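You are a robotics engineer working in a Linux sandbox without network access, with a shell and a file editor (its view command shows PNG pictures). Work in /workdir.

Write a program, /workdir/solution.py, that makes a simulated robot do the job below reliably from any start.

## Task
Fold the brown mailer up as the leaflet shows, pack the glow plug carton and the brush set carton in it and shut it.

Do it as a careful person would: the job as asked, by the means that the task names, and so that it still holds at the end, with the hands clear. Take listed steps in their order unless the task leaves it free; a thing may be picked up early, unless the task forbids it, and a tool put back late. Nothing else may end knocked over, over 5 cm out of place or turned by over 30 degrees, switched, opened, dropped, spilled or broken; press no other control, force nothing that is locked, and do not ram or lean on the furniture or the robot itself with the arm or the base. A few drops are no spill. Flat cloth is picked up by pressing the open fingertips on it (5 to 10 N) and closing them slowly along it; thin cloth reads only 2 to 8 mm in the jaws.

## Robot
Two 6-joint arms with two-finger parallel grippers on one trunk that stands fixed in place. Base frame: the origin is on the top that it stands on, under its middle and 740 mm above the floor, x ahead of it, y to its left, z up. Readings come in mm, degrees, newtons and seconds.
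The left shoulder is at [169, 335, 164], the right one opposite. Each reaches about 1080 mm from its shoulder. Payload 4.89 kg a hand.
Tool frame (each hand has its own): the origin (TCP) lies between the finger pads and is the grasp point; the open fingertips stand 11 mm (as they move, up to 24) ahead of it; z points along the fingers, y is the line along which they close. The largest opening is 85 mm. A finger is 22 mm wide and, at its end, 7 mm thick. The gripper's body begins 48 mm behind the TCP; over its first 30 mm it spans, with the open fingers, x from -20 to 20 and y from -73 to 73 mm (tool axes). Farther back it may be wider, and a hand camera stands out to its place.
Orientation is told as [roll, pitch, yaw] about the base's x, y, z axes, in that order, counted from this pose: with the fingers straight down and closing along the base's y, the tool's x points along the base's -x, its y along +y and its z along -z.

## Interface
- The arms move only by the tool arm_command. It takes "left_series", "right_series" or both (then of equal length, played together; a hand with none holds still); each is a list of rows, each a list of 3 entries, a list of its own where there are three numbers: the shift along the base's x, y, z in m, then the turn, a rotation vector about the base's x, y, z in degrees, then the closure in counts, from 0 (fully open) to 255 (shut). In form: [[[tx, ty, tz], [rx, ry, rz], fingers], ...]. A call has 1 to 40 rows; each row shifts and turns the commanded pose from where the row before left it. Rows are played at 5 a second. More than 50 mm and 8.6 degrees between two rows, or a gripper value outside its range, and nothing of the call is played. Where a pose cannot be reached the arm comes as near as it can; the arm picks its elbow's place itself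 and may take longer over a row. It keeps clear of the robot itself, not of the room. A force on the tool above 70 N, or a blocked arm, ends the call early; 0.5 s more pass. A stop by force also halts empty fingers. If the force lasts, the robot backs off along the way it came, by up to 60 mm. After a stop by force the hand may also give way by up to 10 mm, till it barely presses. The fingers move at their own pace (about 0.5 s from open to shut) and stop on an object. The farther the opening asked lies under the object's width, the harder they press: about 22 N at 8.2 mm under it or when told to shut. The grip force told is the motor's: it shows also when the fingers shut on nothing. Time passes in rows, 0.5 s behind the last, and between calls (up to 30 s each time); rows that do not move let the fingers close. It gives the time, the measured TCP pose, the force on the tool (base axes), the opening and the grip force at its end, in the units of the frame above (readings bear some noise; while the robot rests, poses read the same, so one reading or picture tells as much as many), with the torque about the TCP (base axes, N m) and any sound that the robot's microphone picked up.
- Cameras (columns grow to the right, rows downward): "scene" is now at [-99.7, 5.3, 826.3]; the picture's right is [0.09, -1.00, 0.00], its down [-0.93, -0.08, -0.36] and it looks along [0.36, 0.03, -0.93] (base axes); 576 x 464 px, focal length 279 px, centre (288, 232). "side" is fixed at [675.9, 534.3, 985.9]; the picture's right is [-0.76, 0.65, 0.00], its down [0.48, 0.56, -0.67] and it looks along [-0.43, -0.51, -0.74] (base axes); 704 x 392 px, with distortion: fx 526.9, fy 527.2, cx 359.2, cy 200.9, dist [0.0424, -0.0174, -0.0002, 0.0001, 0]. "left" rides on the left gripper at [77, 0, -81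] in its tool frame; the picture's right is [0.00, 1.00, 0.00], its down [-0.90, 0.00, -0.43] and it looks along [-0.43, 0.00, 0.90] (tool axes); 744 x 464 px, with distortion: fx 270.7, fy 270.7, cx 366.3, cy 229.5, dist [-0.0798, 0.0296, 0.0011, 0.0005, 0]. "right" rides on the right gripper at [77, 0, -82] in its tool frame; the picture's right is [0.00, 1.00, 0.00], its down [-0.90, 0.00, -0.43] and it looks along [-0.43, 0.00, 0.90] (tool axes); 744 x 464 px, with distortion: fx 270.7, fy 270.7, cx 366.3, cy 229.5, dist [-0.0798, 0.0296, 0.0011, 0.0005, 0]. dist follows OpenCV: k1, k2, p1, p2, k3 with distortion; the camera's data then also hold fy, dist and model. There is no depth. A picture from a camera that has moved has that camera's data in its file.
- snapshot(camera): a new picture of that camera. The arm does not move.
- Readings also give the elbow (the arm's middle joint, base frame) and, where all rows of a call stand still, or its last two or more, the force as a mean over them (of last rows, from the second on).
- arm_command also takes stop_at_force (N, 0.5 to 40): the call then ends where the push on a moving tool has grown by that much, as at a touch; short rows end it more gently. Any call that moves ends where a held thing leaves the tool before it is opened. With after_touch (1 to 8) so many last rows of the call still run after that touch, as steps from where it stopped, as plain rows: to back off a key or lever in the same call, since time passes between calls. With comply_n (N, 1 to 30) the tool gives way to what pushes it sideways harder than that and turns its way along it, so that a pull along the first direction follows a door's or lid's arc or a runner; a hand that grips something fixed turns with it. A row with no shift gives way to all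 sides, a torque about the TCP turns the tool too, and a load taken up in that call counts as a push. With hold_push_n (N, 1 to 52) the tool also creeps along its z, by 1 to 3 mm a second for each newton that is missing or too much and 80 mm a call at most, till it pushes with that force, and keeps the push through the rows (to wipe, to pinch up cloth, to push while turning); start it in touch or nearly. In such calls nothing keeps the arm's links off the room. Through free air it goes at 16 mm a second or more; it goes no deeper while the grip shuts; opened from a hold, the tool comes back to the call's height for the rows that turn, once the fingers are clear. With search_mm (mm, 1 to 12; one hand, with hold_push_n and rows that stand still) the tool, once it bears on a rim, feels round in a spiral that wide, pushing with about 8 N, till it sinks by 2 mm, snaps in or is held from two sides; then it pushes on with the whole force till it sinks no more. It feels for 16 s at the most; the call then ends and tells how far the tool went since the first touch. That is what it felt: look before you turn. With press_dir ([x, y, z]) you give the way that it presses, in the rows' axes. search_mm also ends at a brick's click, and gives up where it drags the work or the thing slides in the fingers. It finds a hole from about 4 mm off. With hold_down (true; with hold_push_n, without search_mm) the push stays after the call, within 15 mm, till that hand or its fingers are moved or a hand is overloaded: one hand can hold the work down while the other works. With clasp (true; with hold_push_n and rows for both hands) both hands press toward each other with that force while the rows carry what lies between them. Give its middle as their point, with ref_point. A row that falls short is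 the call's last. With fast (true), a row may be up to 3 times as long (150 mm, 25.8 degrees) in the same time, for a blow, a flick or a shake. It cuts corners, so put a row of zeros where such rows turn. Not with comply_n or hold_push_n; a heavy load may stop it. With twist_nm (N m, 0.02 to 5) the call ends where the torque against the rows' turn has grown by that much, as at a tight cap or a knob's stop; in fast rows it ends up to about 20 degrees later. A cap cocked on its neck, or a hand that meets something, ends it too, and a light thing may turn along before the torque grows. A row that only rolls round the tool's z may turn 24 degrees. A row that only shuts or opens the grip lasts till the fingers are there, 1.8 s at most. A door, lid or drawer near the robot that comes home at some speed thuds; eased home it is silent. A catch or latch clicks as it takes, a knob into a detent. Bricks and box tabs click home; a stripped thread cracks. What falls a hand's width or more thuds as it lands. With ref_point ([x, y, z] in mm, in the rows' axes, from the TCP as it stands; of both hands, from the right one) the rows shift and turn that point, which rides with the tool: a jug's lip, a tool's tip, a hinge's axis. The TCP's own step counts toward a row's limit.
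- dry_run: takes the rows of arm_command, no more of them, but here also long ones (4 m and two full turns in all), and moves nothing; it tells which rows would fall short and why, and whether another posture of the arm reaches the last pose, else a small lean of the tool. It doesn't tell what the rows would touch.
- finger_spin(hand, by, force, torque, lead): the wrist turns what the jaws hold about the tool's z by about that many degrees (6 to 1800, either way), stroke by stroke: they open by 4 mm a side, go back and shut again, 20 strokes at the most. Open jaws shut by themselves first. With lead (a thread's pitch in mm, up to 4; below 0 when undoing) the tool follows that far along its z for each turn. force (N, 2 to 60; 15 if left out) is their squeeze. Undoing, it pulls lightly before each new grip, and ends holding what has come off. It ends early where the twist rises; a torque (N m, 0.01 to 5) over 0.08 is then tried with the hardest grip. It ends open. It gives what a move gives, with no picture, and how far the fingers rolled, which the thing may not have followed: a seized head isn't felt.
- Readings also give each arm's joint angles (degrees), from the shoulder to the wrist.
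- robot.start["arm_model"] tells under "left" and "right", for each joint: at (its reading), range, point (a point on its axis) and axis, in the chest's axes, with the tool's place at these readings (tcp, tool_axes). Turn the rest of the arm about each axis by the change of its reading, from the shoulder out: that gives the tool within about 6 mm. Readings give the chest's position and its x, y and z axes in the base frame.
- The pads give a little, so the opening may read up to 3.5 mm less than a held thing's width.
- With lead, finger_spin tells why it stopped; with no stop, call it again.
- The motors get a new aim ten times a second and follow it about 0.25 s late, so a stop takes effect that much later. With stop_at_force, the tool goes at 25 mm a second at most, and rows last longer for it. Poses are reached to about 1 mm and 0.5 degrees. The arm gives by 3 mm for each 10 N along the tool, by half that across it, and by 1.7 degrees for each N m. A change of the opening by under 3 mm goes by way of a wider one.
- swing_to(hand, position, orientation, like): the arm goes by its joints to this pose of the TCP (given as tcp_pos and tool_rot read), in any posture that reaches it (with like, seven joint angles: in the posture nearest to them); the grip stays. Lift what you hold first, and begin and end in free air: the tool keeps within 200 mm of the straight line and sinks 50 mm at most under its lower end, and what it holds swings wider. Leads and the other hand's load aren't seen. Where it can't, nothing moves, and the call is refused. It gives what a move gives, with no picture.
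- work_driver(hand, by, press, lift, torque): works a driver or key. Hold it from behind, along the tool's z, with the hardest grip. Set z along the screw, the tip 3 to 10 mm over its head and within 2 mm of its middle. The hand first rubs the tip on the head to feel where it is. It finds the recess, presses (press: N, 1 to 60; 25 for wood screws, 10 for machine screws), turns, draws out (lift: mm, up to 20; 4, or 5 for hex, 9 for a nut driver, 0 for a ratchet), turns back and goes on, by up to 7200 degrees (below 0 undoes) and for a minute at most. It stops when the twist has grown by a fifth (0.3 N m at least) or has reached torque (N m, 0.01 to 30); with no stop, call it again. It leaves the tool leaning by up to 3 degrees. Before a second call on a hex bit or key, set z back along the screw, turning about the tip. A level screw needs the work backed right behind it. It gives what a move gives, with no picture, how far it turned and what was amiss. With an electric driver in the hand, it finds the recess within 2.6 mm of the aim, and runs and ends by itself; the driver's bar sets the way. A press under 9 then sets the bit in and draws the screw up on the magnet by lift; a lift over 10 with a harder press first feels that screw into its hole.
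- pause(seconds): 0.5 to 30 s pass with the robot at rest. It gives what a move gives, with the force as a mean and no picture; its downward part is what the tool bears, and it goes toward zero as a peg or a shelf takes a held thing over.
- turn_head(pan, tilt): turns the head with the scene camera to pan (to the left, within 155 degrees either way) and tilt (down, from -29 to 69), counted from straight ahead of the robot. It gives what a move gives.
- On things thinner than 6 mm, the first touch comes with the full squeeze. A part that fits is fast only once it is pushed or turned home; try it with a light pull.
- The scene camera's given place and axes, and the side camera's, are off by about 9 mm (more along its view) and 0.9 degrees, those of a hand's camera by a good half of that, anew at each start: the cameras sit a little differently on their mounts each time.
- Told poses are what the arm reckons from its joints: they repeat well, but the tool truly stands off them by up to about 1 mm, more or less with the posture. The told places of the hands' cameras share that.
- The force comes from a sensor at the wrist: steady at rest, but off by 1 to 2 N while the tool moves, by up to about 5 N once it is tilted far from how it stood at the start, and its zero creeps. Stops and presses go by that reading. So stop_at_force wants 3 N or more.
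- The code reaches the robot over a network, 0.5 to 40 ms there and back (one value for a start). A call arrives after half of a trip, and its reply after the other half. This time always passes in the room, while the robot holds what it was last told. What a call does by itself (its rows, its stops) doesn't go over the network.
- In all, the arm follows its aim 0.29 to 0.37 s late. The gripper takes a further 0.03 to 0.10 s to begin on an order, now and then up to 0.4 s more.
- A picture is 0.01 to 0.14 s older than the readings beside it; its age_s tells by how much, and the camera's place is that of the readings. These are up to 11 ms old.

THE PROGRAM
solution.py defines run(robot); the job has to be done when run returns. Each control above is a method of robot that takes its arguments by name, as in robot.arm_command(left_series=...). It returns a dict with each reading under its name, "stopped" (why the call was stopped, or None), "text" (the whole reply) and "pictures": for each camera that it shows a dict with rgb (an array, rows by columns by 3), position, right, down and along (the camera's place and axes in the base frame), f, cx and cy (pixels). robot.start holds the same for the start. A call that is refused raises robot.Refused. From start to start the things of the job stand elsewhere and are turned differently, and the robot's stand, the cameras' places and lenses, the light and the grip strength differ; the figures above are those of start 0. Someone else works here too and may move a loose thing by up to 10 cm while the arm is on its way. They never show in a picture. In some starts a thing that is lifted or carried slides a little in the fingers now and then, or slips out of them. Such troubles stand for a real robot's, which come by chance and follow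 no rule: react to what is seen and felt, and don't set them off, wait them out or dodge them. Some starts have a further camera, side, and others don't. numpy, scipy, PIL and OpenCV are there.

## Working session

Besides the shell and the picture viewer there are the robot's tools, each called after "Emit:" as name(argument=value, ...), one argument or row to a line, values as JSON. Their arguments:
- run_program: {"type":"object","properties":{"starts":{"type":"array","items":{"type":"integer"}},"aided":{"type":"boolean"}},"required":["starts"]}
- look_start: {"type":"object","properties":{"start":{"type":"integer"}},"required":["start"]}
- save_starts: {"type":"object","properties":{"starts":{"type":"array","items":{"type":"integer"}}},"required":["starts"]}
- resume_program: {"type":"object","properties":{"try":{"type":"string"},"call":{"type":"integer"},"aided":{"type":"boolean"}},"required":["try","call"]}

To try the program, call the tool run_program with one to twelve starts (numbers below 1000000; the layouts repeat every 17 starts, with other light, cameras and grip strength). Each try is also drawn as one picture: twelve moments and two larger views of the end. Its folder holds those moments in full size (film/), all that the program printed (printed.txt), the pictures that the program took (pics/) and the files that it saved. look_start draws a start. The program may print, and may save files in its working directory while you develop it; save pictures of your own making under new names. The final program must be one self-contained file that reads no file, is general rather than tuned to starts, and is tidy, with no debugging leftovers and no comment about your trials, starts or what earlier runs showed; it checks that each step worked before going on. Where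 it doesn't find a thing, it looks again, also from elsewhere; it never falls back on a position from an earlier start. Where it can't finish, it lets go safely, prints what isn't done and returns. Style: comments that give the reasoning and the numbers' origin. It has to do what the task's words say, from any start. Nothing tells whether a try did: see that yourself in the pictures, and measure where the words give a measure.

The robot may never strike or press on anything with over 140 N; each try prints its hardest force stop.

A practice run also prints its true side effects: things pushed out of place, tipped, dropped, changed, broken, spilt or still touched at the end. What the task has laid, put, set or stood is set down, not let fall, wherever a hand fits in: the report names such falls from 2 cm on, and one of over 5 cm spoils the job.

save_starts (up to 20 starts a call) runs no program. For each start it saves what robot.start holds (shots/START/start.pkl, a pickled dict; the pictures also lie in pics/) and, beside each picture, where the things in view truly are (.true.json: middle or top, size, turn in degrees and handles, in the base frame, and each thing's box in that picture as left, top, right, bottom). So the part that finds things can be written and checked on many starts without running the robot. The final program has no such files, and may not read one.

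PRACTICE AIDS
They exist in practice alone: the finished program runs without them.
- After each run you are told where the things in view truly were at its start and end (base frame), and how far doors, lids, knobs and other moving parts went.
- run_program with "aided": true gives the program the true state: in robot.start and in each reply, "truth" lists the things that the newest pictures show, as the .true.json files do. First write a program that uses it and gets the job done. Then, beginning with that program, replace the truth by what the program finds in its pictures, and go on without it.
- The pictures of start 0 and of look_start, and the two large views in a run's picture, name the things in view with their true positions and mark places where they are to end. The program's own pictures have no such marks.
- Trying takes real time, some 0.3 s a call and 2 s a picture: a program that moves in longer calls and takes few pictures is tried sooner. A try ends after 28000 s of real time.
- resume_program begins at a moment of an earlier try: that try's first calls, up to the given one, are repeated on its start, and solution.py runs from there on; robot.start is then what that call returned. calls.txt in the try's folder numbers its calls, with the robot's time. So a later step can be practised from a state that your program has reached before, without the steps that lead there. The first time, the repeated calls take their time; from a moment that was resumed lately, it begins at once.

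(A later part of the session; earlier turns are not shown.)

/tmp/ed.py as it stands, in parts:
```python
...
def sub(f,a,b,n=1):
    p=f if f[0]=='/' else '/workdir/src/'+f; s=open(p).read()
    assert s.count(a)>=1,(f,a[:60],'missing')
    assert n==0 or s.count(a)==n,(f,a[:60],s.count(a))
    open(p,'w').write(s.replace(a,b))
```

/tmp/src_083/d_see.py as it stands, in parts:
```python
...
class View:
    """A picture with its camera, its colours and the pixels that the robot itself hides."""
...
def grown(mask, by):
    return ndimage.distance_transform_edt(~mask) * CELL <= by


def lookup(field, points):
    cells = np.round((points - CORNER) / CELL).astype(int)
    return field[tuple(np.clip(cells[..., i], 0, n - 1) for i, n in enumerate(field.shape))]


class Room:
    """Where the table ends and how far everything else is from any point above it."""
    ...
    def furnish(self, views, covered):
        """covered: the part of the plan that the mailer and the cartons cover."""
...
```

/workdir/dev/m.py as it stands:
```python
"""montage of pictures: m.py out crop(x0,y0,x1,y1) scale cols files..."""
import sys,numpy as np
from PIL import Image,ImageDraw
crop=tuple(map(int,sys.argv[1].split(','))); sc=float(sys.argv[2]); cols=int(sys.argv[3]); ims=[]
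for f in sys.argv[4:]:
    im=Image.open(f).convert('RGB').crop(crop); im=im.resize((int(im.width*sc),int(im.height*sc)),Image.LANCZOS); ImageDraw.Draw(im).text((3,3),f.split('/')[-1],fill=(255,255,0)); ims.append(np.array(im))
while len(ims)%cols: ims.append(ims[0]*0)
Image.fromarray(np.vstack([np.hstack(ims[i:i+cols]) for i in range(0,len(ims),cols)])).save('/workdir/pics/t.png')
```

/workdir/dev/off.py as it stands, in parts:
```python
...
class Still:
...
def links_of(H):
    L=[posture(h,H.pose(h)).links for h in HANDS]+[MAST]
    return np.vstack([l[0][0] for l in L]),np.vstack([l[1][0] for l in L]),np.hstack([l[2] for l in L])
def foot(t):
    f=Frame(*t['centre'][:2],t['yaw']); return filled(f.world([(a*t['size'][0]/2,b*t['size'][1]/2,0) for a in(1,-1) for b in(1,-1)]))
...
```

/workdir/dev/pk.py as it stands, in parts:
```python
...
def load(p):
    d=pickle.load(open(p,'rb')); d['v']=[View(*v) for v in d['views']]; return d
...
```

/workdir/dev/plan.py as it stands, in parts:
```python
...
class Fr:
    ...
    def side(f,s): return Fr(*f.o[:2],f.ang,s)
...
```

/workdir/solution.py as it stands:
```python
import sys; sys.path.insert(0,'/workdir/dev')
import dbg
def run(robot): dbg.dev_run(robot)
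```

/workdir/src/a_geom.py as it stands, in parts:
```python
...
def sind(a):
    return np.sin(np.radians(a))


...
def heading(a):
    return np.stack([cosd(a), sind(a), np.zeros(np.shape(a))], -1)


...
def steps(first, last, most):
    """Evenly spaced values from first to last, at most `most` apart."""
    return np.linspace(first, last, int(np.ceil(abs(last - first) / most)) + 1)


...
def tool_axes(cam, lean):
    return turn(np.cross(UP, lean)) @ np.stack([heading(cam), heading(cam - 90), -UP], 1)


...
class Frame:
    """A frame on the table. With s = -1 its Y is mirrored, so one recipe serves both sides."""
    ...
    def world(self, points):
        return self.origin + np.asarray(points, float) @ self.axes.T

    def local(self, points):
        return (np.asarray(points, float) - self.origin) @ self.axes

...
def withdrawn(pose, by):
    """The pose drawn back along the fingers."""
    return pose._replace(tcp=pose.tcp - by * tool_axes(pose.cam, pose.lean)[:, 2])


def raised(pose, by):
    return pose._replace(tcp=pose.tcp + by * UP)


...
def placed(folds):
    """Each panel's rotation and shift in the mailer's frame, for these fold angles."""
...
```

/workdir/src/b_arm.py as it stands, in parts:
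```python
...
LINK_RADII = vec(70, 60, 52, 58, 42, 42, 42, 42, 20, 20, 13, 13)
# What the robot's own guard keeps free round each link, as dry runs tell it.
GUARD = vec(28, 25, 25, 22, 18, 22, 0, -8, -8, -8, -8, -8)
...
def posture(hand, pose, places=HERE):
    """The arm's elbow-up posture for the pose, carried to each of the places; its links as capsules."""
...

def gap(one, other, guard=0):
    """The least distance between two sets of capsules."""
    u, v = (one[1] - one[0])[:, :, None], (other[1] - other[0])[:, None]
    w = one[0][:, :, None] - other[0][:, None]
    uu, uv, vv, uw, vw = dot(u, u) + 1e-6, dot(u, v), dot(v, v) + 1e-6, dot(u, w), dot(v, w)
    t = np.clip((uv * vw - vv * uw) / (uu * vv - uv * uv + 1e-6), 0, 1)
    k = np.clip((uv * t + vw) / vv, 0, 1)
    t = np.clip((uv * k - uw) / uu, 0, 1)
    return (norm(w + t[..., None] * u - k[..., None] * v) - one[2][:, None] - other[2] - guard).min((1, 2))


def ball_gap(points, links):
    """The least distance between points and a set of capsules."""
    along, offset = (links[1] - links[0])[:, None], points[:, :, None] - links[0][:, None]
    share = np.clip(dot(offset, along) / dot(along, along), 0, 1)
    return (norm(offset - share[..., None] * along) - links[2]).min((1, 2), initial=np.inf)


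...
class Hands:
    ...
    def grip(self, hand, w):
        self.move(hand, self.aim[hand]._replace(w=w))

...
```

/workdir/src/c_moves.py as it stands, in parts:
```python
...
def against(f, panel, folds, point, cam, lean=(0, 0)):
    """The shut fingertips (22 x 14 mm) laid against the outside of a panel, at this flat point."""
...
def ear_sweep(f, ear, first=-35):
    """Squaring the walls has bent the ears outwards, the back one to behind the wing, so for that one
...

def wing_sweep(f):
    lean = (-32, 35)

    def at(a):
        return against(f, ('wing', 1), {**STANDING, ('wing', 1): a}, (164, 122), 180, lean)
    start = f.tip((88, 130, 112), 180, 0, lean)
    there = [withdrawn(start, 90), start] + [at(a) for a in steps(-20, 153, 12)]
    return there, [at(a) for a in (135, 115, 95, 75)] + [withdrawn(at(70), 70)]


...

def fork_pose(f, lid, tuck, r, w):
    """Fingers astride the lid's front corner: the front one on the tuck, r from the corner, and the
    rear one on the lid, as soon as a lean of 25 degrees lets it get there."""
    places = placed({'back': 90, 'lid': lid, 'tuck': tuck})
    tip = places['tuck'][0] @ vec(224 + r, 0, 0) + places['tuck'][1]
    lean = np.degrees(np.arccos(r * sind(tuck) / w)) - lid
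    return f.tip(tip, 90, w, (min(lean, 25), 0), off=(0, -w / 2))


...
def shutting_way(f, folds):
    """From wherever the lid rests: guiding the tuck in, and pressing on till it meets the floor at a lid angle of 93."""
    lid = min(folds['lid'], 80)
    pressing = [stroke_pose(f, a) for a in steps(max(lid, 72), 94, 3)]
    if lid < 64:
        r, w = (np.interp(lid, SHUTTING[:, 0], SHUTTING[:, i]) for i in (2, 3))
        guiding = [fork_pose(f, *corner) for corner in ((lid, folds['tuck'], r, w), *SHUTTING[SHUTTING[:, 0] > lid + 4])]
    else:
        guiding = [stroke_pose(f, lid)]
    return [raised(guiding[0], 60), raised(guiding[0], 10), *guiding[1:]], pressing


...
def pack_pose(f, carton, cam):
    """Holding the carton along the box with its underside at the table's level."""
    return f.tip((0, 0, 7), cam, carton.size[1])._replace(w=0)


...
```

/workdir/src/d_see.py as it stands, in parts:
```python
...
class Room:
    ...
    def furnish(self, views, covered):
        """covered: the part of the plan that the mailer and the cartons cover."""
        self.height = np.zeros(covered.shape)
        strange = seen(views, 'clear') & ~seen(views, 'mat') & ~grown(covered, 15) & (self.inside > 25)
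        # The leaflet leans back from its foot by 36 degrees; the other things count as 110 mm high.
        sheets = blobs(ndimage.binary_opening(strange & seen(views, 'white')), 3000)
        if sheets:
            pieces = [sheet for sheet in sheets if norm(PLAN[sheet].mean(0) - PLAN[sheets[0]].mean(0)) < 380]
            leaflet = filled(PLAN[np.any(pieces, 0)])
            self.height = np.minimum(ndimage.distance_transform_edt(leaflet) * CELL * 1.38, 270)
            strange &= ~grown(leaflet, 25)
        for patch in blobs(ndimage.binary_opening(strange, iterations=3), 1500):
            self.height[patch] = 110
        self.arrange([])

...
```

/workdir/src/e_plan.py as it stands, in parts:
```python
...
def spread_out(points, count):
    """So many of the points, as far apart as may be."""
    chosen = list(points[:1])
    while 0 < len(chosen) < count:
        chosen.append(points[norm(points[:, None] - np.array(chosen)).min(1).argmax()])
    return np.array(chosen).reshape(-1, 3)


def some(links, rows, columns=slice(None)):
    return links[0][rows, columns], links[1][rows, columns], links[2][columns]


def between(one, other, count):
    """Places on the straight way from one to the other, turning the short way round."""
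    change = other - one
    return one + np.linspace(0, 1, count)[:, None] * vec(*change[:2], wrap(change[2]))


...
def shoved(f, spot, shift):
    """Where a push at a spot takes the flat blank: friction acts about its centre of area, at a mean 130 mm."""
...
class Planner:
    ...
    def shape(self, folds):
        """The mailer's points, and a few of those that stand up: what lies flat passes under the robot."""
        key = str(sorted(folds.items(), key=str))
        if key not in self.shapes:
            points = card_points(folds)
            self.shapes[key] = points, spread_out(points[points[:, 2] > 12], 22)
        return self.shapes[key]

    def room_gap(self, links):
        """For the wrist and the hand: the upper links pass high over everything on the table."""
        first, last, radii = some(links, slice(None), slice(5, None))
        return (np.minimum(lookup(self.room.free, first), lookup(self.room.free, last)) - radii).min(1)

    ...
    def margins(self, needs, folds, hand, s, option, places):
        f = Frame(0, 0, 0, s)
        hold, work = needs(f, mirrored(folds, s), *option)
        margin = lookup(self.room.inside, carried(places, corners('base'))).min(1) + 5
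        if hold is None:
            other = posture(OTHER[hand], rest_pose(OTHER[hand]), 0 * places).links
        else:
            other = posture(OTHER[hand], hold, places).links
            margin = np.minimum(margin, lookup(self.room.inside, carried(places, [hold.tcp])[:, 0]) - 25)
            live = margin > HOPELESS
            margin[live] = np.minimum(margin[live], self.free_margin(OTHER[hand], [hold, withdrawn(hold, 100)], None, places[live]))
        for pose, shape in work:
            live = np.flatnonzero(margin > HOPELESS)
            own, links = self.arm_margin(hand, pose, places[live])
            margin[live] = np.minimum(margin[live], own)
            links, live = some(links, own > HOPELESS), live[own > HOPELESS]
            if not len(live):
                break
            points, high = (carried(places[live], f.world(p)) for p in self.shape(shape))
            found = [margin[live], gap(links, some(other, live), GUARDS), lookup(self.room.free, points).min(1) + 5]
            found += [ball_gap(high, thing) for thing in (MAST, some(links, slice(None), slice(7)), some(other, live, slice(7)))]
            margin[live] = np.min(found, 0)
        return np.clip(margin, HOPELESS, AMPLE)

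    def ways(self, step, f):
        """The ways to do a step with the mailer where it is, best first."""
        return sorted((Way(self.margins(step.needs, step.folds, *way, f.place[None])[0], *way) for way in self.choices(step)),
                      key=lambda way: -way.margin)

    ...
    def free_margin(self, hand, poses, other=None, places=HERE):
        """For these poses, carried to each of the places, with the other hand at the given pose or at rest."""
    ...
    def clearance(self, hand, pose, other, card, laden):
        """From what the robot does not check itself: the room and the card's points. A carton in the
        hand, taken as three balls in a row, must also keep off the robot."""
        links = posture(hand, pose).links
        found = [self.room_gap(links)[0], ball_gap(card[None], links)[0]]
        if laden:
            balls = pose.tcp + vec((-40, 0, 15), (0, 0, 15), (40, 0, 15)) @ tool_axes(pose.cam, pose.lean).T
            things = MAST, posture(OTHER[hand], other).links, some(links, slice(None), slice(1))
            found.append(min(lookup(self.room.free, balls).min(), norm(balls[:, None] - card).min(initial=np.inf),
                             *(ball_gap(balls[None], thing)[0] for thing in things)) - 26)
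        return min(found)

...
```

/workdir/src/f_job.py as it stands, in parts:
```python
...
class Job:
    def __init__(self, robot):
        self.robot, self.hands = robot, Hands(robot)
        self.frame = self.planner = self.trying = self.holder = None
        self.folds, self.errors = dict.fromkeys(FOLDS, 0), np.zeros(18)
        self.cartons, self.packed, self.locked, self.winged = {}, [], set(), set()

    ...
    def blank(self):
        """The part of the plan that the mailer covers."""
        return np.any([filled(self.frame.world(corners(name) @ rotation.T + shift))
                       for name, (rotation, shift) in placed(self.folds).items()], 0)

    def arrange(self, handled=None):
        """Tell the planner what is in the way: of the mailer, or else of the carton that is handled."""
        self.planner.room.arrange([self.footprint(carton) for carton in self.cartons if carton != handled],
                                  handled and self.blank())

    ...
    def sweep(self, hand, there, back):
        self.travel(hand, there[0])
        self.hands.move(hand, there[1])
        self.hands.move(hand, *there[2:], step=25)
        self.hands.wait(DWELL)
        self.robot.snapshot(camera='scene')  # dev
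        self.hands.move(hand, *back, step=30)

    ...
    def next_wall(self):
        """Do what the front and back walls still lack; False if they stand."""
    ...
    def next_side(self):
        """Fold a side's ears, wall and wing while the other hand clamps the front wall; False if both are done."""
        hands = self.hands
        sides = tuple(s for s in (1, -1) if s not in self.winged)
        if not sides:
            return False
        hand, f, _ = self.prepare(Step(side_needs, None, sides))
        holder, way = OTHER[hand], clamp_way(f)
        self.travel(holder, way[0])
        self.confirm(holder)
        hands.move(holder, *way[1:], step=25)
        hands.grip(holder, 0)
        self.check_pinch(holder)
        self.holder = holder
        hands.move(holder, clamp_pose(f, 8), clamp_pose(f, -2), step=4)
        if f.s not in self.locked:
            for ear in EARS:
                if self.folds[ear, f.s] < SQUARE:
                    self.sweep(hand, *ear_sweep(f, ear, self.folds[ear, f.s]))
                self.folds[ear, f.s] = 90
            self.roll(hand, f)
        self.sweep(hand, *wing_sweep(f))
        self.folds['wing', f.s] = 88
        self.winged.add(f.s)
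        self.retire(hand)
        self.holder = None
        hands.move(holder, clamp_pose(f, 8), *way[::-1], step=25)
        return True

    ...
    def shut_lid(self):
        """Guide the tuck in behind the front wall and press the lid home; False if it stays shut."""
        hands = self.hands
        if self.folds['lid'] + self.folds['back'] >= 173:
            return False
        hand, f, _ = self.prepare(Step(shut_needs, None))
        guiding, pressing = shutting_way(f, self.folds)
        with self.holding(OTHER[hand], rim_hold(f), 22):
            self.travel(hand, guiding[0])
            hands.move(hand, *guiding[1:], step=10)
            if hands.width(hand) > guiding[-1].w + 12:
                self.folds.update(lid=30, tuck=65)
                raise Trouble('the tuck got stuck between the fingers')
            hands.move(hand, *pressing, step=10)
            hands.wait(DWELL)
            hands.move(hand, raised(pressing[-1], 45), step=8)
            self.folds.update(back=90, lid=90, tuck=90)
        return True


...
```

```bash
cd /workdir && cat > /tmp/a3.py <<'E'
import sys; sys.path.insert(0,'/workdir/dev')
from dbg import *
import dbg,pickle,gzip
d=pickle.load(gzip.open(f'runs/084_start29/state_191.pkl','rb'))
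pl=d['planner']; room=pl.room; room.arranged=None; room.arrange([])
folds=d['folds']; f=d['frame'].side(-1)
pose=ear_sweep(f,'back ear',folds['back ear',-1])[0][0]
tip=pose.tcp+24*tool_axes(pose.cam,pose.lean)[:,2]
print(f.side(1).local(tip), pose)
want=Frame(226,61,62).world((106.5,-164.1,133.6))
pose=pose._replace(tcp=pose.tcp+want-tip)
L=Frame(571,148,3)
pts=L.world([(-96.5+193*t,y,265*t) for t in np.linspace(0,1,60) for y in np.linspace(-210,210,80)])
links=posture('right',pose).links
for i in range(2,12): print(i,ball_gap(pts[None],some(links,slice(None),slice(i,i+1)))[0].round(),links[0][0,i].round(),links[1][0,i].round(),links[2][i], min(lookup(room.free,links[0][0,i]),lookup(room.free,links[1][0,i]))-links[2][i])
E
python3 /tmp/a3.py; grep -n "^200\|^201\|^199" runs/084_start29/calls.txt | cut -c1-300;  python3 dev/m.py 130,40,450,340 1.6 3 runs/084_start29/film/0[345]*.png; head -c 1500 dev/plan.py; head -c 1500 dev/chain.py
```

```text
[ 102.4 -157.9   68.3] Pose(tcp=array([430.6,  67.1,  82. ]), cam=np.float64(-118.62206572565549), lean=array([ 48.3, -26.3,   0. ]), w=0)
2 483.0 [   4. -294.  164.] [ 218. -198.  519.] 52.0 363.2319641113281
3 480.0 [ 274. -324.  519.] [ 213. -187.  519.] 58.0 295.73028564453125
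4 125.0 [ 271. -318.  519.] [ 595. -173.  352.] 42.0 184.90139770507812
5 109.0 [ 599. -182.  352.] [543. -57. 352.] 42.0 155.9993896484375
6 23.0 [533. -62. 361.] [612. -26. 286.] 42.0 100.5
7 19.0 [623. -32. 295.] [510.  29. 205.] 42.0 49.70722198486328
8 49.0 [504.  33. 149.] [462.  56. 217.] 20.0 42.307403564453125
9 103.0 [471. -37. 191.] [461. -32. 207.] 20.0 106.53488159179688
10 109.0 [431.  73. 142.] [456.  59. 180.] 13.0 103.76860809326172
11 85.0 [431.  73. 142.] [471.  51. 155.] 13.0 80.54686737060547
199:199 376.5 s dry_run
200:200 381.3 s arm_command
201:201 382.1 s arm_command
import sys; sys.path.insert(0,'/workdir/dev')
from geo import *
import lib
class Fr:
    """box frame; s=-1 mirrors Y"""
    def __init__(f,x,y,ang,s=1): f.o=A(x,y,0); f.ang=ang; f.s=s; f.M=rot(Z,ang)@np.diag([1.,s,1])
    def side(f,s): return Fr(*f.o[:2],f.ang,s)
    def p(f,q): return f.o+np.asarray(q,float)@f.M.T
    def inv(f,P): return (np.asarray(P,float)-f.o)@f.M
    def tip(f,q,cam,w=0,lean=(0,0),off=(0,0)):
        cam=f.ang+f.s*cam; lean=f.M@A(*lean,0)
        return Pose(f.p(q)-tool(cam,lean)@A(off[0],f.s*off[1],tipd(w)),cam,lean,w)
def caps(d): return np.array([[*a,*b,r] for a,b,r in d.values()])
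def vgap(c1,c2):
    t=np.linspace(0,1,9)[:,None,None]; P=(c1[:,:3]+t*(c1[:,3:6]-c1[:,:3]))[:,:,None]-c2[:,:3]; d=c2[:,3:6]-c2[:,:3]
    k=np.clip((P*d).sum(-1)/(d*d).sum(-1),0,1)[...,None]
    return (np.linalg.norm(P-k*d,axis=-1)-c1[:,6,None]-c2[:,6]).min()
CM=caps(MAST)
def against(f,name,ang,X,Y,cam,lean):
    """closed fingertips against the outside of a panel at its flat point X,Y"""
    R,t=fk(ang)[name]; n=-R[:,2]; Rt=tool(cam,A(*lean,0))
    reach=11*abs(n@Rt[:,0])+7*abs(n@Rt[:,1])+max(0,12*n@Rt[:,2])
    return f.tip(R@A(X,Y,0)+t+reach*n,cam,0,lean)
UP=dict(FW=88,BW=88,TF=55)
def back_ear(f): return [against(f,'LBE',{**UP,'LBE':a},82,127,180,(-18,42)) for a in range(-25,156,15)]
def front_ear(f): return [against(f,'LFE',{**UP,'LFE':a},-82,127,90,(-10,10)) for a in range(-25,156,15)]
def wing(f): return [against(f,'LLW',{**UP,'LLW':a},172,122,180,(-18-max(0,a-60import sys; sys.path.insert(0,'/workdir/dev')
from off import *
LID={'back':42,'tuck':35}
def chain(n,dx=None):
    r,f,T,v=room_of(n); P=Planner(r); folds={}; t0=time.time(); out=[f'{n}:']
    if dx is not None: f=Frame(*(f.place+dx))
    def prep(needs,handle,sides=(1,-1)):
        nonlocal f
        for i in range(3):
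            w=P.ways(needs,folds,f,sides)[0]
            if w.margin>=ENOUGH: break
            m=P.slide(handle,needs,folds,f,sides)
            if not m: break
            g,pl=m; f=Frame(*pl[-1]); b=min(P.margins(handle,folds,*g[1:],between(a,c,20)).min() for a,c in zip(pl,pl[1:]))
            out.append(f'>{g.hand[0]}{len(pl)-1}({b:.0f})'+str(f.place.round().astype(int)).replace('  ',' '))
        w=P.ways(needs,folds,f,sides)[0]; out.append(f'{needs.__name__[:-6]}{w.s:+d}{w.hand[0]}={w.margin:.0f}'+('!!!' if w.margin<3 else '')); return w
    for i in range(4):
        a,b=P.ways(front_edge_needs,{},f)[0],P.ways(tuck_edge_needs,{},f)[0]
        if max(a.margin,b.margin)>=ENOUGH: break
        h,way=P.push(f,(front_edge_needs,tuck_edge_needs)); sp=f.local(way[2].tcp); f=Frame(*shoved(f,sp*vec(1,1,0),way[3].tcp-way[2].tcp)); out.append(f'push {h[0]} {sp[:2].round()} {f.place.round()}')
    if b.margin>=ENOUGH:
        prep(tuck_edge_needs,None); folds.update(LID); prep(front_edge_needs,tuck_grip_needs); folds['front']=45
    else:
        prep(front_edge_needs,None); folds['front']=45; prep(tuck_edge_needs,front_grip_needs); folds.update(LID)
    prep(back
```

```bash
cd /workdir && ls -la --time-style=full-iso dev | sort -k6,7 | tail -12; cat dev/fake.py; cat dev/off.py; nproc
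```

```text
-rw-r--r-- 1 agent agent  1447 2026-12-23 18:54:24.478201424 +0000 feas.py
-rw-r--r-- 1 agent agent  1947 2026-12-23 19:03:40.818057517 +0000 chain.py
-rw-r--r-- 1 agent agent  1885 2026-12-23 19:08:44.502232857 +0000 fake.py
-rwxr-xr-x 1 agent agent   109 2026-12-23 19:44:48.070311934 +0000 tail.sh
-rw-r--r-- 1 agent agent   881 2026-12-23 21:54:12.765081736 +0000 track.py
-rw-r--r-- 1 agent agent  1561 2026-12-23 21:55:03.747376647 +0000 pk.py
-rw-r--r-- 1 agent agent  5583 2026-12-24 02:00:28.513070652 +0000 dbg.py
-rw-r--r-- 1 agent agent   285 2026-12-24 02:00:28.517589312 +0000 build.py
-rw-r--r-- 1 agent agent    92 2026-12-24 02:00:28.519110832 +0000 full.py
drwxr-xr-x 2 agent agent  4096 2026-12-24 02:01:20.446277637 +0000 __pycache__
-rw-r--r-- 1 agent agent   924 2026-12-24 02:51:32.115247741 +0000 lg.py
drwxr-xr-x 3 agent agent  4096 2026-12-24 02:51:32.115247741 +0000 .
"""runs solution.py against a kinematic stand-in, to catch slips of the pen"""
import sys; sys.path.insert(0,'/workdir/dev')
from off import *
import dbg,os
class Fake:
    class Refused(Exception): pass
    def __init__(s,n):
        d,T=start(n); s.d=d; s.T=T; H=Hands(Still(d)); s.p={h:[H.pose(h).tcp,H.axes(h),85] for h in HANDS}; s.t=0; s.start=s.read(); s.first=True
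    def read(s):
        r=dict(stopped=None,text='click click',time=s.t,pictures=s.d['pictures'],truth=list(s.T.values()) if s.t==0 else [])
        for h,(p,R,w) in s.p.items(): r.update({h+'_tcp_pos':p.copy(),h+'_tool_rot':Rotation.from_matrix(R@np.diag([-1.,1,-1])).as_euler('xyz',degrees=True),h+'_force':[0,0,0],h+'_gripper_width':w,h+'_finger_force':0,h+'_joint angles':[0]*7})
        return r
    def snapshot(s,camera): return s.read()
    def pause(s,seconds): s.t+=seconds; return s.read()
    def turn_head(s,**k): return s.read()
    def arm_command(s,left_series=None,right_series=None,**kw):
        for h,rows in (('left',left_series),('right',right_series)):
            for d,rv,c in rows or []:
                assert norm(vec(*d))<=.05 and norm(vec(*rv))<=8.6,(d,rv)
                P=s.p[h]; P[0]=P[0]+1000*np.array(d); P[1]=turn(rv)@P[1]; P[2]=85.2*(1-c/255); s.t+=.2
        s.t+=.5; return s.read()
if __name__=='__main__':
    os.chdir('/tmp'); Spy.say=lambda *a: None
    def look(j):
        j.frame=j.frame or j.robot.f
        if not j.cartons:
            for c in CARTONS: t=j.robot.truth[c.name]; j.cartons[c.name]=vec(*t['centre'][:2],t['yaw'])
    Job.look=look; Job.lift_edge=lambda j,h,f,p,y,cam: j.travel(h,raised(edge_pose(f,p,y,cam,70),100))
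    Hands.width=lambda s,h: 49
    ns={}; exec(open('/workdir/solution.py').read(),ns)
    for n in map(int,sys.argv[1:]): r=Fake(n); t=time.time(); print('==',n); ns['run'](r); print('sim',round(r.t),'real',round(time.time()-t))
"""offline helpers: rooms of the saved starts"""
import sys,pickle,json,glob; sys.path.insert(0,'/workdir/dev')
from dbg import *
from PIL import Image
class Still:
    def __init__(s,start): s.start=start
def start(n):
    d=pickle.load(open(f'/workdir/shots/{n}/start.pkl','rb')); T={}
    for f in glob.glob(f'/workdir/shots/{n}/pics/*.true.json'):
        for t in json.load(open(f))['things']: T[t['name']]=t
    return d,T
def links_of(H):
    L=[posture(h,H.pose(h)).links for h in HANDS]+[MAST]
    return np.vstack([l[0][0] for l in L]),np.vstack([l[1][0] for l in L]),np.hstack([l[2] for l in L])
def foot(t):
    f=Frame(*t['centre'][:2],t['yaw']); return filled(f.world([(a*t['size'][0]/2,b*t['size'][1]/2,0) for a in(1,-1) for b in(1,-1)]))
def room_of(n):
    d,T=start(n); H=Hands(Still(d)); m=T['brown mailer']; f=Frame(*m['centre'][:2],m['yaw']+90)
    views=[View(c,d['pictures'][c],links_of(H)) for c in ('scene',)]
    cov=np.any([filled(f.world(np.pad(p.outline,((0,0),(0,1))))) for p in PANELS.values()]+[foot(T[k]) for k in ('glow plug carton','brush set carton') if k in T],0)
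    return Room(views,cov),f,T,views
ORDER=[2,3,7,9,10,12,14,0,1,4,5,6,8,11,13,15,16]
def sheet(tiles,cols,name='pics/t.png'):
    tiles=list(tiles)+[tiles[0]*0]*(-len(tiles)%cols)
    Image.fromarray(np.vstack([np.hstack(tiles[i:i+cols]) for i in range(0,len(tiles),cols)])).save(name)
if __name__=='__main__':
    tiles=[]
    for n in ORDER:
        r,f,T,v=room_of(n); im=np.zeros(PLAN.shape,np.uint8); im[r.inside>0]=90; im[r.mat,1]=150; im[r.height>0,0]=(120+r.height[r.height>0]/2); im[~v[0].shows(PLAN,'clear'),2]=200
        im=im[::-1,::-1].copy(); cv2.putText(im,str(n),(5,20),0,0.7,(255,255,0),2); tiles.append(im)
    sheet(tiles,5)
2
```

```bash
cd /workdir && cp -r src /tmp/src_084 && cat /tmp/ed.py && grep -h "w4[0-9]\.\|w39\." runs/084_start2[12]/log.txt | tail -12 | cut -c1-130 && cat > /tmp/e1.py <<'E'
import sys; sys.path.insert(0,'/tmp')
from ed import sub
sub('d_see', '''            self.height = np.minimum(ndimage.distance_transform_edt(leaflet) * CELL * 1.38, 270)
''','''            depths = [dot(PLAN, heading(a)) - dot(PLAN[leaflet], heading(a)).min() for a in range(-40, 41, 2)]
            behind_foot = max(depths, key=lambda depth: (depth[leaflet] < 15).sum())
            self.height = np.clip(1.38 * (behind_foot + CELL), 0, 270) * grown(leaflet, CELL)
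''')
sub('b_arm','''# What the robot's own guard''','''# The wrist's housings stand out this much farther than their links' radii.
HOUSINGS = vec(0, 0, 0, 0, 27, 27, 25, 10, 0, 0, 0, 0)
# What the robot's own guard''')
sub('b_arm','''def gap(one, other, guard=0):''','''def housed(links):
    return links[0], links[1], links[2] + HOUSINGS


def gap(one, other, guard=0):''')
sub('e_plan','''            self.shapes[key] = points, spread_out(points[points[:, 2] > 12], 22)''','''            high = points[points[:, 2] > 12]
            self.shapes[key] = points, np.vstack([spread_out(high, 19), high[np.argsort(-high[:, 2])[:5]]])''')
sub('e_plan','''some(links, slice(None), slice(5, None))
        return''','''some(housed(links), slice(None), slice(5, None))
        return''')
sub('e_plan','''(MAST, some(links, slice(None), slice(7)), some(other, live, slice(7)))]''','''(MAST, some(housed(links), slice(None), slice(7)), some(housed(other), live, slice(7)))]''')
sub('e_plan','''ball_gap(card[None], links)[0]]''','''ball_gap(card[None], housed(links))[0]]''')
sub('c_moves','''def wing_sweep(f):
    lean = (-32, 35)

    def at(a):
        return against(f, ('wing', 1), {**STANDING, ('wing', 1): a}, (164, 122), 180, lean)
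    start = f.tip((88, 130, 112), 180, 0, lean)
    there = [withdrawn(start, 90), start] + [at(a) for a in steps(-20, 153, 12)]
    return there, [at(a) for a in (135, 115, 95, 75)] + [withdrawn(at(70), 70)]
''','''def wing_sweep(f, back=STANDING['back'], first=0):
    """The hand comes in from the front and passes well outside the wing's tip."""
    def at(a):
        return against(f, ('wing', 1), {'back': back, ('wing', 1): a}, (164, 122), 180, (-32, 35))
    there = [at(a) for a in steps(min(first, 0) - 20, 153, 12)]
    start = there[0]._replace(tcp=there[0].tcp + f.axes @ vec(18, 14, 0))
    return [withdrawn(start, 90), start, *there], [at(a) for a in (135, 115, 95, 75)] + [withdrawn(at(70), 70)]
''')
sub('c_moves','''def fork_pose(f, lid, tuck, r, w):''','''def fork_pose(f, lid, tuck, r, w, back=90):''')
sub('c_moves','''    places = placed({'back': 90, 'lid': lid, 'tuck': tuck})
    tip = places['tuck'][0] @ vec(224 + r, 0, 0) + places['tuck'][1]
    lean = np.degrees(np.arccos(r * sind(tuck) / w)) - lid
    return f.tip(tip, 90, w, (min(lean, 25), 0), off=(0, -w / 2))
''','''    rotation, shift = placed({'back': back, 'lid': lid, 'tuck': tuck})['tuck']
    lean = np.degrees(np.arccos(r * sind(tuck) / w)) + 90 - back - lid
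    return f.tip(rotation @ vec(224 + r, 0, 0) + shift, 90, w, (min(lean, 25), 0), off=(0, -w / 2))
''')
sub('c_moves','''        guiding = [fork_pose(f, *corner) for corner in ((lid, folds['tuck'], r, w), *SHUTTING[SHUTTING[:, 0] > lid + 4])]
''','''        # The back wall may lean out by some degrees; it comes upright on the way.
        guiding = [fork_pose(f, *corner, np.interp(corner[0], (lid, lid + 60), (folds['back'], 90)))
                   for corner in ((lid, folds['tuck'], r, w), *SHUTTING[SHUTTING[:, 0] > lid + 4])]
''')
sub('f_job','guiding[-1].w + 12','guiding[-1].w + 5')
sub('f_job','''        self.cartons, self.packed, self.locked, self.winged = {}, [], set(), set()''','''        self.cartons, self.packed, self.locked, self.wing_folds = {}, [], set(), {1: 0, -1: 0}''')
sub('f_job','''        sides = tuple(s for s in (1, -1) if s not in self.winged)
''','''        # A wing that was folded twice is square enough, unless the pictures show it far off.
        sides = tuple(s for s in (1, -1) if self.folds['wing', s] < (SQUARE if self.wing_folds[s] < 2 else 75))
''')
sub('f_job','''        self.sweep(hand, *wing_sweep(f))
        self.folds['wing', f.s] = 88
        self.winged.add(f.s)
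''','''            self.folds['back'] = STANDING['back']
        self.sweep(hand, *wing_sweep(f, self.folds['back'], self.folds['wing', f.s]))
        self.folds['wing', f.s] = 86
        self.wing_folds[f.s] += 1
''')
E
python3 /tmp/e1.py
cat > dev/chain.py <<'E'
"""plans the whole folding offline for saved starts"""
import sys; sys.path.insert(0,'/workdir/dev')
from off import start,Still,links_of,foot
from dbg import *
import dbg
dbg.print=lambda *a,**k: None
class J(Job):
    def __init__(j,n,dx=0):
        d,T=start(n); Job.__init__(j,Still(d)); m=T['brown mailer']; j.frame=Frame(*(vec(*m['centre'][:2],m['yaw']+90)+dx))
        views=[View('scene',d['pictures']['scene'],links_of(j.hands))]
        room=Room(views); j.planner=Planner(room)
        room.furnish(views,np.any([j.blank()]+[foot(T[k]) for k in ('glow plug carton','brush set carton') if k in T],0))
        if 'leaflet' in T:
            t=T['leaflet']; L=Frame(*t['centre'][:2],t['yaw']+90); q=L.local(PLAN)
            room.height=np.maximum(room.height,np.where((abs(q[...,0])<97)&(abs(q[...,1])<215),(q[...,0]+97)*1.37,0))
        j.cartons={CARTONS[0]:vec(360,-510,320),CARTONS[1]:vec(360,510,220)}; j.arrange(); j.out=[f'{n}:']
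    def look(j): pass
    def slide(j,panel,grip,places):
        h=front_handle_needs if panel=='front' else tuck_handle_needs
        b=min(j.planner.margins(h,j.folds,*grip[1:],between(a,c,20)).min() for a,c in zip(places,places[1:]))
        j.frame=Frame(*places[-1]); j.out.append(f'>{grip.hand[0]}{len(places)-1}({b:.0f})'+','.join(str(int(v)) for v in j.frame.place))
    def prepare(j,step,then=None):
        try: r=Job.prepare(j,step,then)
        finally:
            w=j.planner.ways(step._replace(folds=dict(j.folds)),j.frame)[0]; j.out.append(f'{step.needs.__name__[:-6]}{w.s:+d}{w.hand[0]}={w.margin:.0f}'+'!!!'*int(w.margin<3))
        return r
    def lift_edge(j,panel,needs,then=None): j.prepare(Step(needs,None),then); j.folds[panel]=38
    def square_front(j,then): j.prepare(Step(front_needs,None),then); j.folds.update({'front':90,('front ear',1):-32,('front ear',-1):-32})
    def square_back(j): j.prepare(Step(back_needs,None),Step(side_needs,STANDING)); j.folds.update({'front':80,'back':91,'tuck':8,('back ear',1):-34,('back ear',-1):-34})
    def first_edge(j):
        edges=[Step(needs,dict(j.folds)) for needs in (front_edge_needs,tuck_edge_needs)]
        for _ in range(5):
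            front,tuck=(j.planner.ways(step,j.frame)[0].margin for step in edges)
            push=max(tuck,front)<ENOUGH and j.planner.push(j.frame,edges)
            if not push: break
            h,way=push; sp=j.frame.local(way[2].tcp); j.frame=Frame(*shoved(j.frame,sp*vec(1,1,0),way[3].tcp-way[2].tcp)); j.out.append(f'push{h[0]}')
        j.lift_edge(*(('tuck',tuck_edge_needs) if tuck>=min(front,ENOUGH) else ('front',front_edge_needs)))
    def all(j):
        while j.next_wall(): pass
        sides=(1,-1)
        while sides:
            h,f,_=j.prepare(Step(side_needs,None,sides)); sides=tuple(s for s in sides if s!=f.s)
            j.folds.update({(n,f.s):90 for n in (*EARS,*FLAP,'wing')},front=90)
        j.prepare(Step(open_needs,None),Step(shut_needs,{**j.folds,**OPEN})); j.folds.update(OPEN)
        j.out.append('pack'+'/'.join(f"{max(j.planner.free_margin(h,[p,raised(p,95)])[0] for p in [pack_pose(j.frame,CARTONS[0],c) for c in (90,-90)]):.0f}" for h in HANDS))
        j.prepare(Step(shut_needs,None))
if __name__=='__main__':
    import builtins
    for n in map(int,sys.argv[1:]):
        t=time.time(); j=J(n)
        try: j.all()
        except Trouble as e: j.out.append('FAIL '+str(e))
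        builtins.print(' '.join(j.out),f'{time.time()-t:.0f}s',flush=True)
E
(OMP_NUM_THREADS=1 timeout 560 python3 dev/chain.py 2 3 7 9 10 12 14 0 > /tmp/c1.txt 2>&1 &  OMP_NUM_THREADS=1 timeout 560 python3 dev/chain.py 1 4 5 6 8 11 13 15 16 > /tmp/c2.txt 2>&1; wait); cat /tmp/c1.txt /tmp/c2.txt
```

```text
import sys
def sub(f,a,b,n=1):
    p=f if f[0]=='/' else '/workdir/src/'+f; s=open(p).read()
    assert s.count(a)>=1,(f,a[:60],'missing')
    assert n==0 or s.count(a)==n,(f,a[:60],s.count(a))
    open(p,'w').write(s.replace(a,b))
#83 146s r1 tip[ 140.1 -243.2    9.5] F[ 0.3  0.1 -0.3] w48.0 oF[-0.3  0.   0.1] el87 j7 169 
#84 147s r1 tip[ 140.2 -243.3   38.7] F[-0.3 -0.4 -1.4] w48.0 oF[-0.3  0.1  0.3] el86 j7 169 
#86 149s r7 tip[  96.  -344.2   40.2] F[ 0.4 -0.5 -0.8] w48.0 oF[-0.3  0.   0.6] el62 j7 121 
#87 151s r6 tip[  96.  -344.8   10.8] F[-0.5  0.1 -0.2] w48.0 oF[-0.4  0.2  0.5] el64 j7 121 
#204 367s r28 tip[289.3  -2.5  80.4] F[-1.6 -1.7  1.1] w49.6 oF[ 2.1  2.8 33.4] el20 j7 -94 
#398 750s r1 tip[-198.9  455.5    7.5] F[ 0.7 -1.4  3.3] w48.0 oF[0.4 0.1 0.5] el51 j7 -57 
#399 750s r1 tip[-198.8  454.9   36.6] F[ 0.5  0.3 -0.5] w48.0 oF[ 0.2 -0.2  0.5] el50 j7 -57 
#401 758s r33 tip[-47.5  -0.1  96.9] F[ 0.6  0.  -0.5] w48.0 oF[0.  0.  0.5] el136 j7 168 
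#404 762s r6 tip[-3.2 -0.7 52.6] F[0.3 0.1 0.7] w48.0 oF[-0.3  0.1  0.4] el140 j7 161 
#405 764s r9 tip[-2.7 -0.1 27.8] F[0.9 0.1 1.1] w48.0 oF[0.  0.1 0.5] el142 j7 161 stopped in row 7 (right hand): the force on the
#428 802s r28 tip[-29.    1.6  87.4] F[1.5 0.8 4.1] w40.0 oF[-1.8 -0.9 22.9] el136 j7 -4 
#431 807s r9 tip[-50.    1.   59.8] F[ 3.3 -0.   5.5] w39.6 oF[-3.1  0.  22.4] el137 j7 -1 
2: pushl tuck_edge-1l=25 >l2(10)216,108,30 front_edge-1r=25 front-1r=8 back+1l=25 side-1r=10 >l1(25)342,54,-40 side+1l=25 >l1(25)324,72,-30 open+1l=25 pack25/25 shut+1l=25 14s
3: tuck_edge-1l=9 >r1(22)162,-144,-60 front_edge-1l=22 >r5(10)216,-144,-170 front+1r=25 back+1r=14 >r2(-2)108,-126,-50 side+1l=18 >r2(11)108,126,50 side-1r=18 open+1l=25 pack17/23 >l1(11)162,108,60 shut+1l=25 91s
7: front_edge-1l=9 >l5(12)180,108,160 front-1l=25 tuck_edge+1l=21 >l1(25)252,162,-180 back-1l=23 >l2(12)108,126,50 side-1r=14 >l2(11)108,-126,-50 side+1l=13 open-1r=25 pack23/17 >r1(11)162,-108,-60 shut-1r=25 105s
9: pushl pushl tuck_edge+1r=19 >l1(25)216,90,40 front_edge+1r=25 front-1r=12 back+1l=24 >l1(16)180,108,40 side-1r=25 >l1(25)216,-90,-40 side+1l=25 open-1r=25 pack25/25 shut-1r=25 17s
10: tuck_edge+1l=15 >l1(25)234,72,20 front_edge+1r=25 front-1r=18 back+1l=25 >l1(25)270,108,20 side-1r=25 >l1(25)360,72,-30 side+1l=25 open+1l=25 pack25/25 shut+1l=25 14s
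12: tuck_edge-1l=16 >l2(13)234,72,60 front_edge+1r=25 front-1r=19 back+1l=25 >r1(25)216,72,50 side-1r=25 >l1(25)270,-108,-20 side+1l=25 open-1r=25 pack25/25 shut-1r=25 16s
14: pushl tuck_edge-1l=25 >l1(18)198,90,50 front_edge+1r=25 >l3(10)306,126,-180 front-1l=25 back-1l=21 >l2(12)162,126,50 side-1r=22 >l2(16)180,-108,-40 side+1l=25 open-1r=25 pack25/25 shut-1r=25 29s
0: front_edge+1r=25 front+1r=25 >l1(25)270,18,60 tuck_edge+1l=25 back-1r=16 side-1r=21 >l1(25)270,-108,-20 side+1l=25 open-1r=25 pack25/25 shut-1r=25 13s
1: front_edge+1l=25 front+1r=25 >l1(25)198,-54,70 tuck_edge-1l=25 back+1l=17 >l1(13)252,0,50 side-1r=25 >l1(25)324,-108,-10 side+1l=25 open+1l=25 pack25/25 shut+1l=25 14s
4: front_edge+1l=25 front+1r=25 >l1(25)252,18,60 tuck_edge+1l=25 back-1r=15 side-1r=20 >l1(25)270,-108,-20 side+1l=25 open-1r=25 pack25/25 shut-1r=25 14s
5: front_edge-1r=25 front+1r=15 >l2(14)198,108,40 tuck_edge-1l=25 back+1l=15 side-1r=25 >l1(25)216,-36,-50 side+1l=25 open-1r=25 pack25/25 shut-1r=25 14s
6: front_edge+1r=25 front+1r=25 >l1(25)198,-54,70 tuck_edge-1l=25 back+1l=17 >l1(13)252,0,50 side-1r=25 >l1(25)324,-90,-10 side+1l=25 open+1l=25 pack25/25 shut+1l=25 19s
8: front_edge+1l=18 front+1r=18 >r1(18)252,-18,-60 tuck_edge+1r=25 back+1l=15 side+1l=20 >l1(25)270,108,20 side-1r=25 open+1l=25 pack25/25 shut+1l=25 15s
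11: front_edge+1l=25 front+1r=25 >l1(25)270,18,60 tuck_edge+1l=25 back-1r=16 side-1r=21 >l1(25)270,-108,-20 side+1l=25 open-1r=25 pack25/25 shut-1r=25 15s
13: front_edge+1l=25 front-1l=25 >l1(23)198,-54,70 tuck_edge-1l=25 back+1l=15 >l1(13)252,0,50 side-1r=25 >l1(25)270,-108,-20 side+1l=25 open-1r=25 pack25/25 shut-1r=25 17s
15: front_edge+1l=25 front-1l=25 >r1(25)234,-18,-60 tuck_edge+1r=25 back+1l=15 side+1l=18 >l1(25)234,108,30 side-1r=25 open+1l=25 pack25/25 shut+1l=25 14s
16: front_edge+1l=25 front+1r=25 >l1(20)216,-36,40 tuck_edge+1l=25 back-1r=15 >l1(23)216,36,50 side-1r=25 >l1(25)234,-108,-30 side+1l=25 open-1r=25 pack25/25 shut-1r=25 18sTraceback (most recent call last):
  File "/tmp/e1.py", line 3, in <module>
    sub('d_see', '''            self.height = np.minimum(ndimage.distance_transform_edt(leaflet) * CELL * 1.38, 270)
    ~~~^^^^^^^^^^^^^^^^^^^^^^^^^^^^^^^^^^^^^^^^^^^^^^^^^^^^^^^^^^^^^^^^^^^^^^^^^^^^^^^^^^^^^^^^^^^^^^^^^^^^^^^^^^^^^
    ''','''            depths = [dot(PLAN, heading(a)) - dot(PLAN[leaflet], heading(a)).min() for a in range(-40, 41, 2)]
    ^^^^^^^^^^^^^^^^^^^^^^^^^^^^^^^^^^^^^^^^^^^^^^^^^^^^^^^^^^^^^^^^^^^^^^^^^^^^^^^^^^^^^^^^^^^^^^^^^^^^^^^^^^^^^^^^^^^^^
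                behind_foot = max(depths, key=lambda depth: (depth[leaflet] < 15).sum())
                ^^^^^^^^^^^^^^^^^^^^^^^^^^^^^^^^^^^^^^^^^^^^^^^^^^^^^^^^^^^^^^^^^^^^^^^^
                self.height = np.clip(1.38 * (behind_foot + CELL), 0, 270) * grown(leaflet, CELL)
                ^^^^^^^^^^^^^^^^^^^^^^^^^^^^^^^^^^^^^^^^^^^^^^^^^^^^^^^^^^^^^^^^^^^^^^^^^^^^^^^^^
    ''')
    ^^^^
  File "/tmp/ed.py", line 3, in sub
    p=f if f[0]=='/' else '/workdir/src/'+f; s=open(p).read()
                                               ~~~~^^^
FileNotFoundError: [Errno 2] No such file or directory: '/workdir/src/d_see'
```

```bash
cd /workdir && sed -i "s#'/workdir/src/'+f;#'/workdir/src/'+f.replace('.py','')+'.py';#" /tmp/ed.py && python3 /tmp/e1.py && (OMP_NUM_THREADS=1 timeout 560 python3 dev/chain.py 2 3 9 10 12 14 0 1 > /tmp/c1.txt 2>&1 &  OMP_NUM_THREADS=1 timeout 560 python3 dev/chain.py 7 4 5 6 8 11 13 15 16 > /tmp/c2.txt 2>&1; wait); cat /tmp/c1.txt /tmp/c2.txt
```

```text
2: pushl tuck_edge-1l=25 >l2(10)216,108,30 front_edge-1r=25 front-1r=8 back+1l=25 >l1(19)342,54,-40 side+1l=25 >l1(25)342,180,-20 side-1r=20 open+1l=25 pack25/25 shut-1r=11 31s
3: tuck_edge-1l=9 >r1(8)162,-180,-20 front_edge+1r=12 >r6(10)180,-144,-170 front+1r=25 back+1r=16 >r1(19)162,-108,-130 >l1(25)162,-108,-130 side+1r=4 >l2(14)216,108,20 side-1r=8 open+1l=25 pack25/25 shut+1l=25 97s
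9: pushl pushl tuck_edge+1r=19 >l1(25)216,90,40 front_edge+1r=25 front-1r=12 back+1l=24 >l1(23)234,-108,-30 side+1l=25 >l1(25)342,180,-20 side-1r=20 open+1l=25 pack25/25 shut-1r=11 36s
10: tuck_edge+1l=15 >l1(25)234,72,20 front_edge+1r=25 front-1r=18 back+1l=25 >l1(25)360,72,-30 side+1l=25 >l1(25)378,162,-20 side-1r=22 open+1l=25 pack25/25 shut+1l=25 17s
12: tuck_edge-1l=16 >l2(13)234,72,60 front_edge+1r=25 front-1r=19 back+1l=25 >r1(15)216,90,40 side-1r=25 >r1(20)270,-108,-20 side+1l=25 open-1r=25 pack25/25 shut-1r=25 18s
14: pushl tuck_edge-1l=25 >l1(18)180,90,50 front_edge+1r=24 >l9(6)306,126,-180 front-1l=25 back-1l=17 >r1(25)216,90,130 side-1l=9 >r1(14)234,-108,-20 side+1l=14 open-1r=25 pack25/25 shut-1r=25 76s
0: front_edge+1r=25 front+1r=25 >l1(25)270,18,60 tuck_edge+1l=25 back-1r=16 >r1(25)270,18,40 side-1r=25 >r1(20)270,-108,-20 side+1l=25 open-1r=25 pack25/25 shut-1r=25 14s
1: front_edge+1l=25 front+1r=25 >l1(23)198,-54,70 tuck_edge-1l=25 back+1l=17 >r1(17)270,18,40 side-1r=25 >r1(23)306,-90,-20 side+1l=25 open-1r=25 pack25/25 shut-1r=25 14s
7: front_edge-1l=9 >l3(4)180,108,160 front-1l=25 tuck_edge+1l=21 >l1(25)252,162,-180 back-1l=23 >l1(19)162,108,130 >r1(25)162,108,130 side-1l=4 >r2(-3)162,-126,-30 side+1l=4 open-1r=25 pack25/25 shut-1r=25 111s
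4: front_edge+1l=25 front+1r=25 >l1(25)252,18,60 tuck_edge+1l=25 back-1r=15 >r1(25)270,18,40 side-1r=25 >r1(20)270,-108,-20 side+1l=25 open-1r=25 pack25/25 shut-1r=25 16s
5: front_edge-1r=25 front+1r=15 >l1(25)198,90,160 tuck_edge+1l=25 >l2(14)216,108,30 back+1l=25 side-1r=19 >l1(25)234,-108,-30 side+1l=25 open-1r=25 pack25/25 shut-1r=25 18s
6: front_edge+1r=25 front+1r=25 >l1(25)198,-54,70 tuck_edge-1l=25 back+1l=17 >r1(17)270,18,40 side-1r=25 >r1(25)324,-90,-10 side+1l=25 open+1l=25 pack25/25 shut+1l=25 17s
8: front_edge+1l=18 front+1r=18 >r1(18)252,-18,-60 tuck_edge+1r=25 back+1l=15 >l1(25)270,-18,-40 side+1l=25 >l1(25)270,108,20 side-1r=25 open+1l=25 pack25/25 shut+1l=25 18s
11: front_edge+1l=25 front+1r=25 >l1(25)270,18,60 tuck_edge+1l=25 back-1r=16 >r1(25)270,18,40 side-1r=25 >r1(20)270,-108,-20 side+1l=25 open-1r=25 pack25/25 shut-1r=25 18s
13: front_edge+1l=25 front-1l=25 >l1(23)198,-54,70 tuck_edge-1l=25 back+1l=15 >r1(17)270,18,40 side-1r=25 >r1(20)270,-108,-20 side+1l=25 open-1r=25 pack25/25 shut-1r=25 16s
15: front_edge+1l=22 front-1l=22 >l1(12)234,18,60 tuck_edge+1l=25 back-1r=15 >r1(25)234,72,40 side-1r=25 >r1(2)234,-108,-30 side+1l=25 open-1r=25 pack25/25 shut-1r=25 14s
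16: front_edge+1l=25 front+1r=25 >l1(25)198,144,170 tuck_edge+1l=25 back-1l=17 >l1(14)216,-90,-40 side+1l=25 >l1(2)234,108,30 side-1r=25 open+1l=25 pack25/25 shut+1l=25 19s
```

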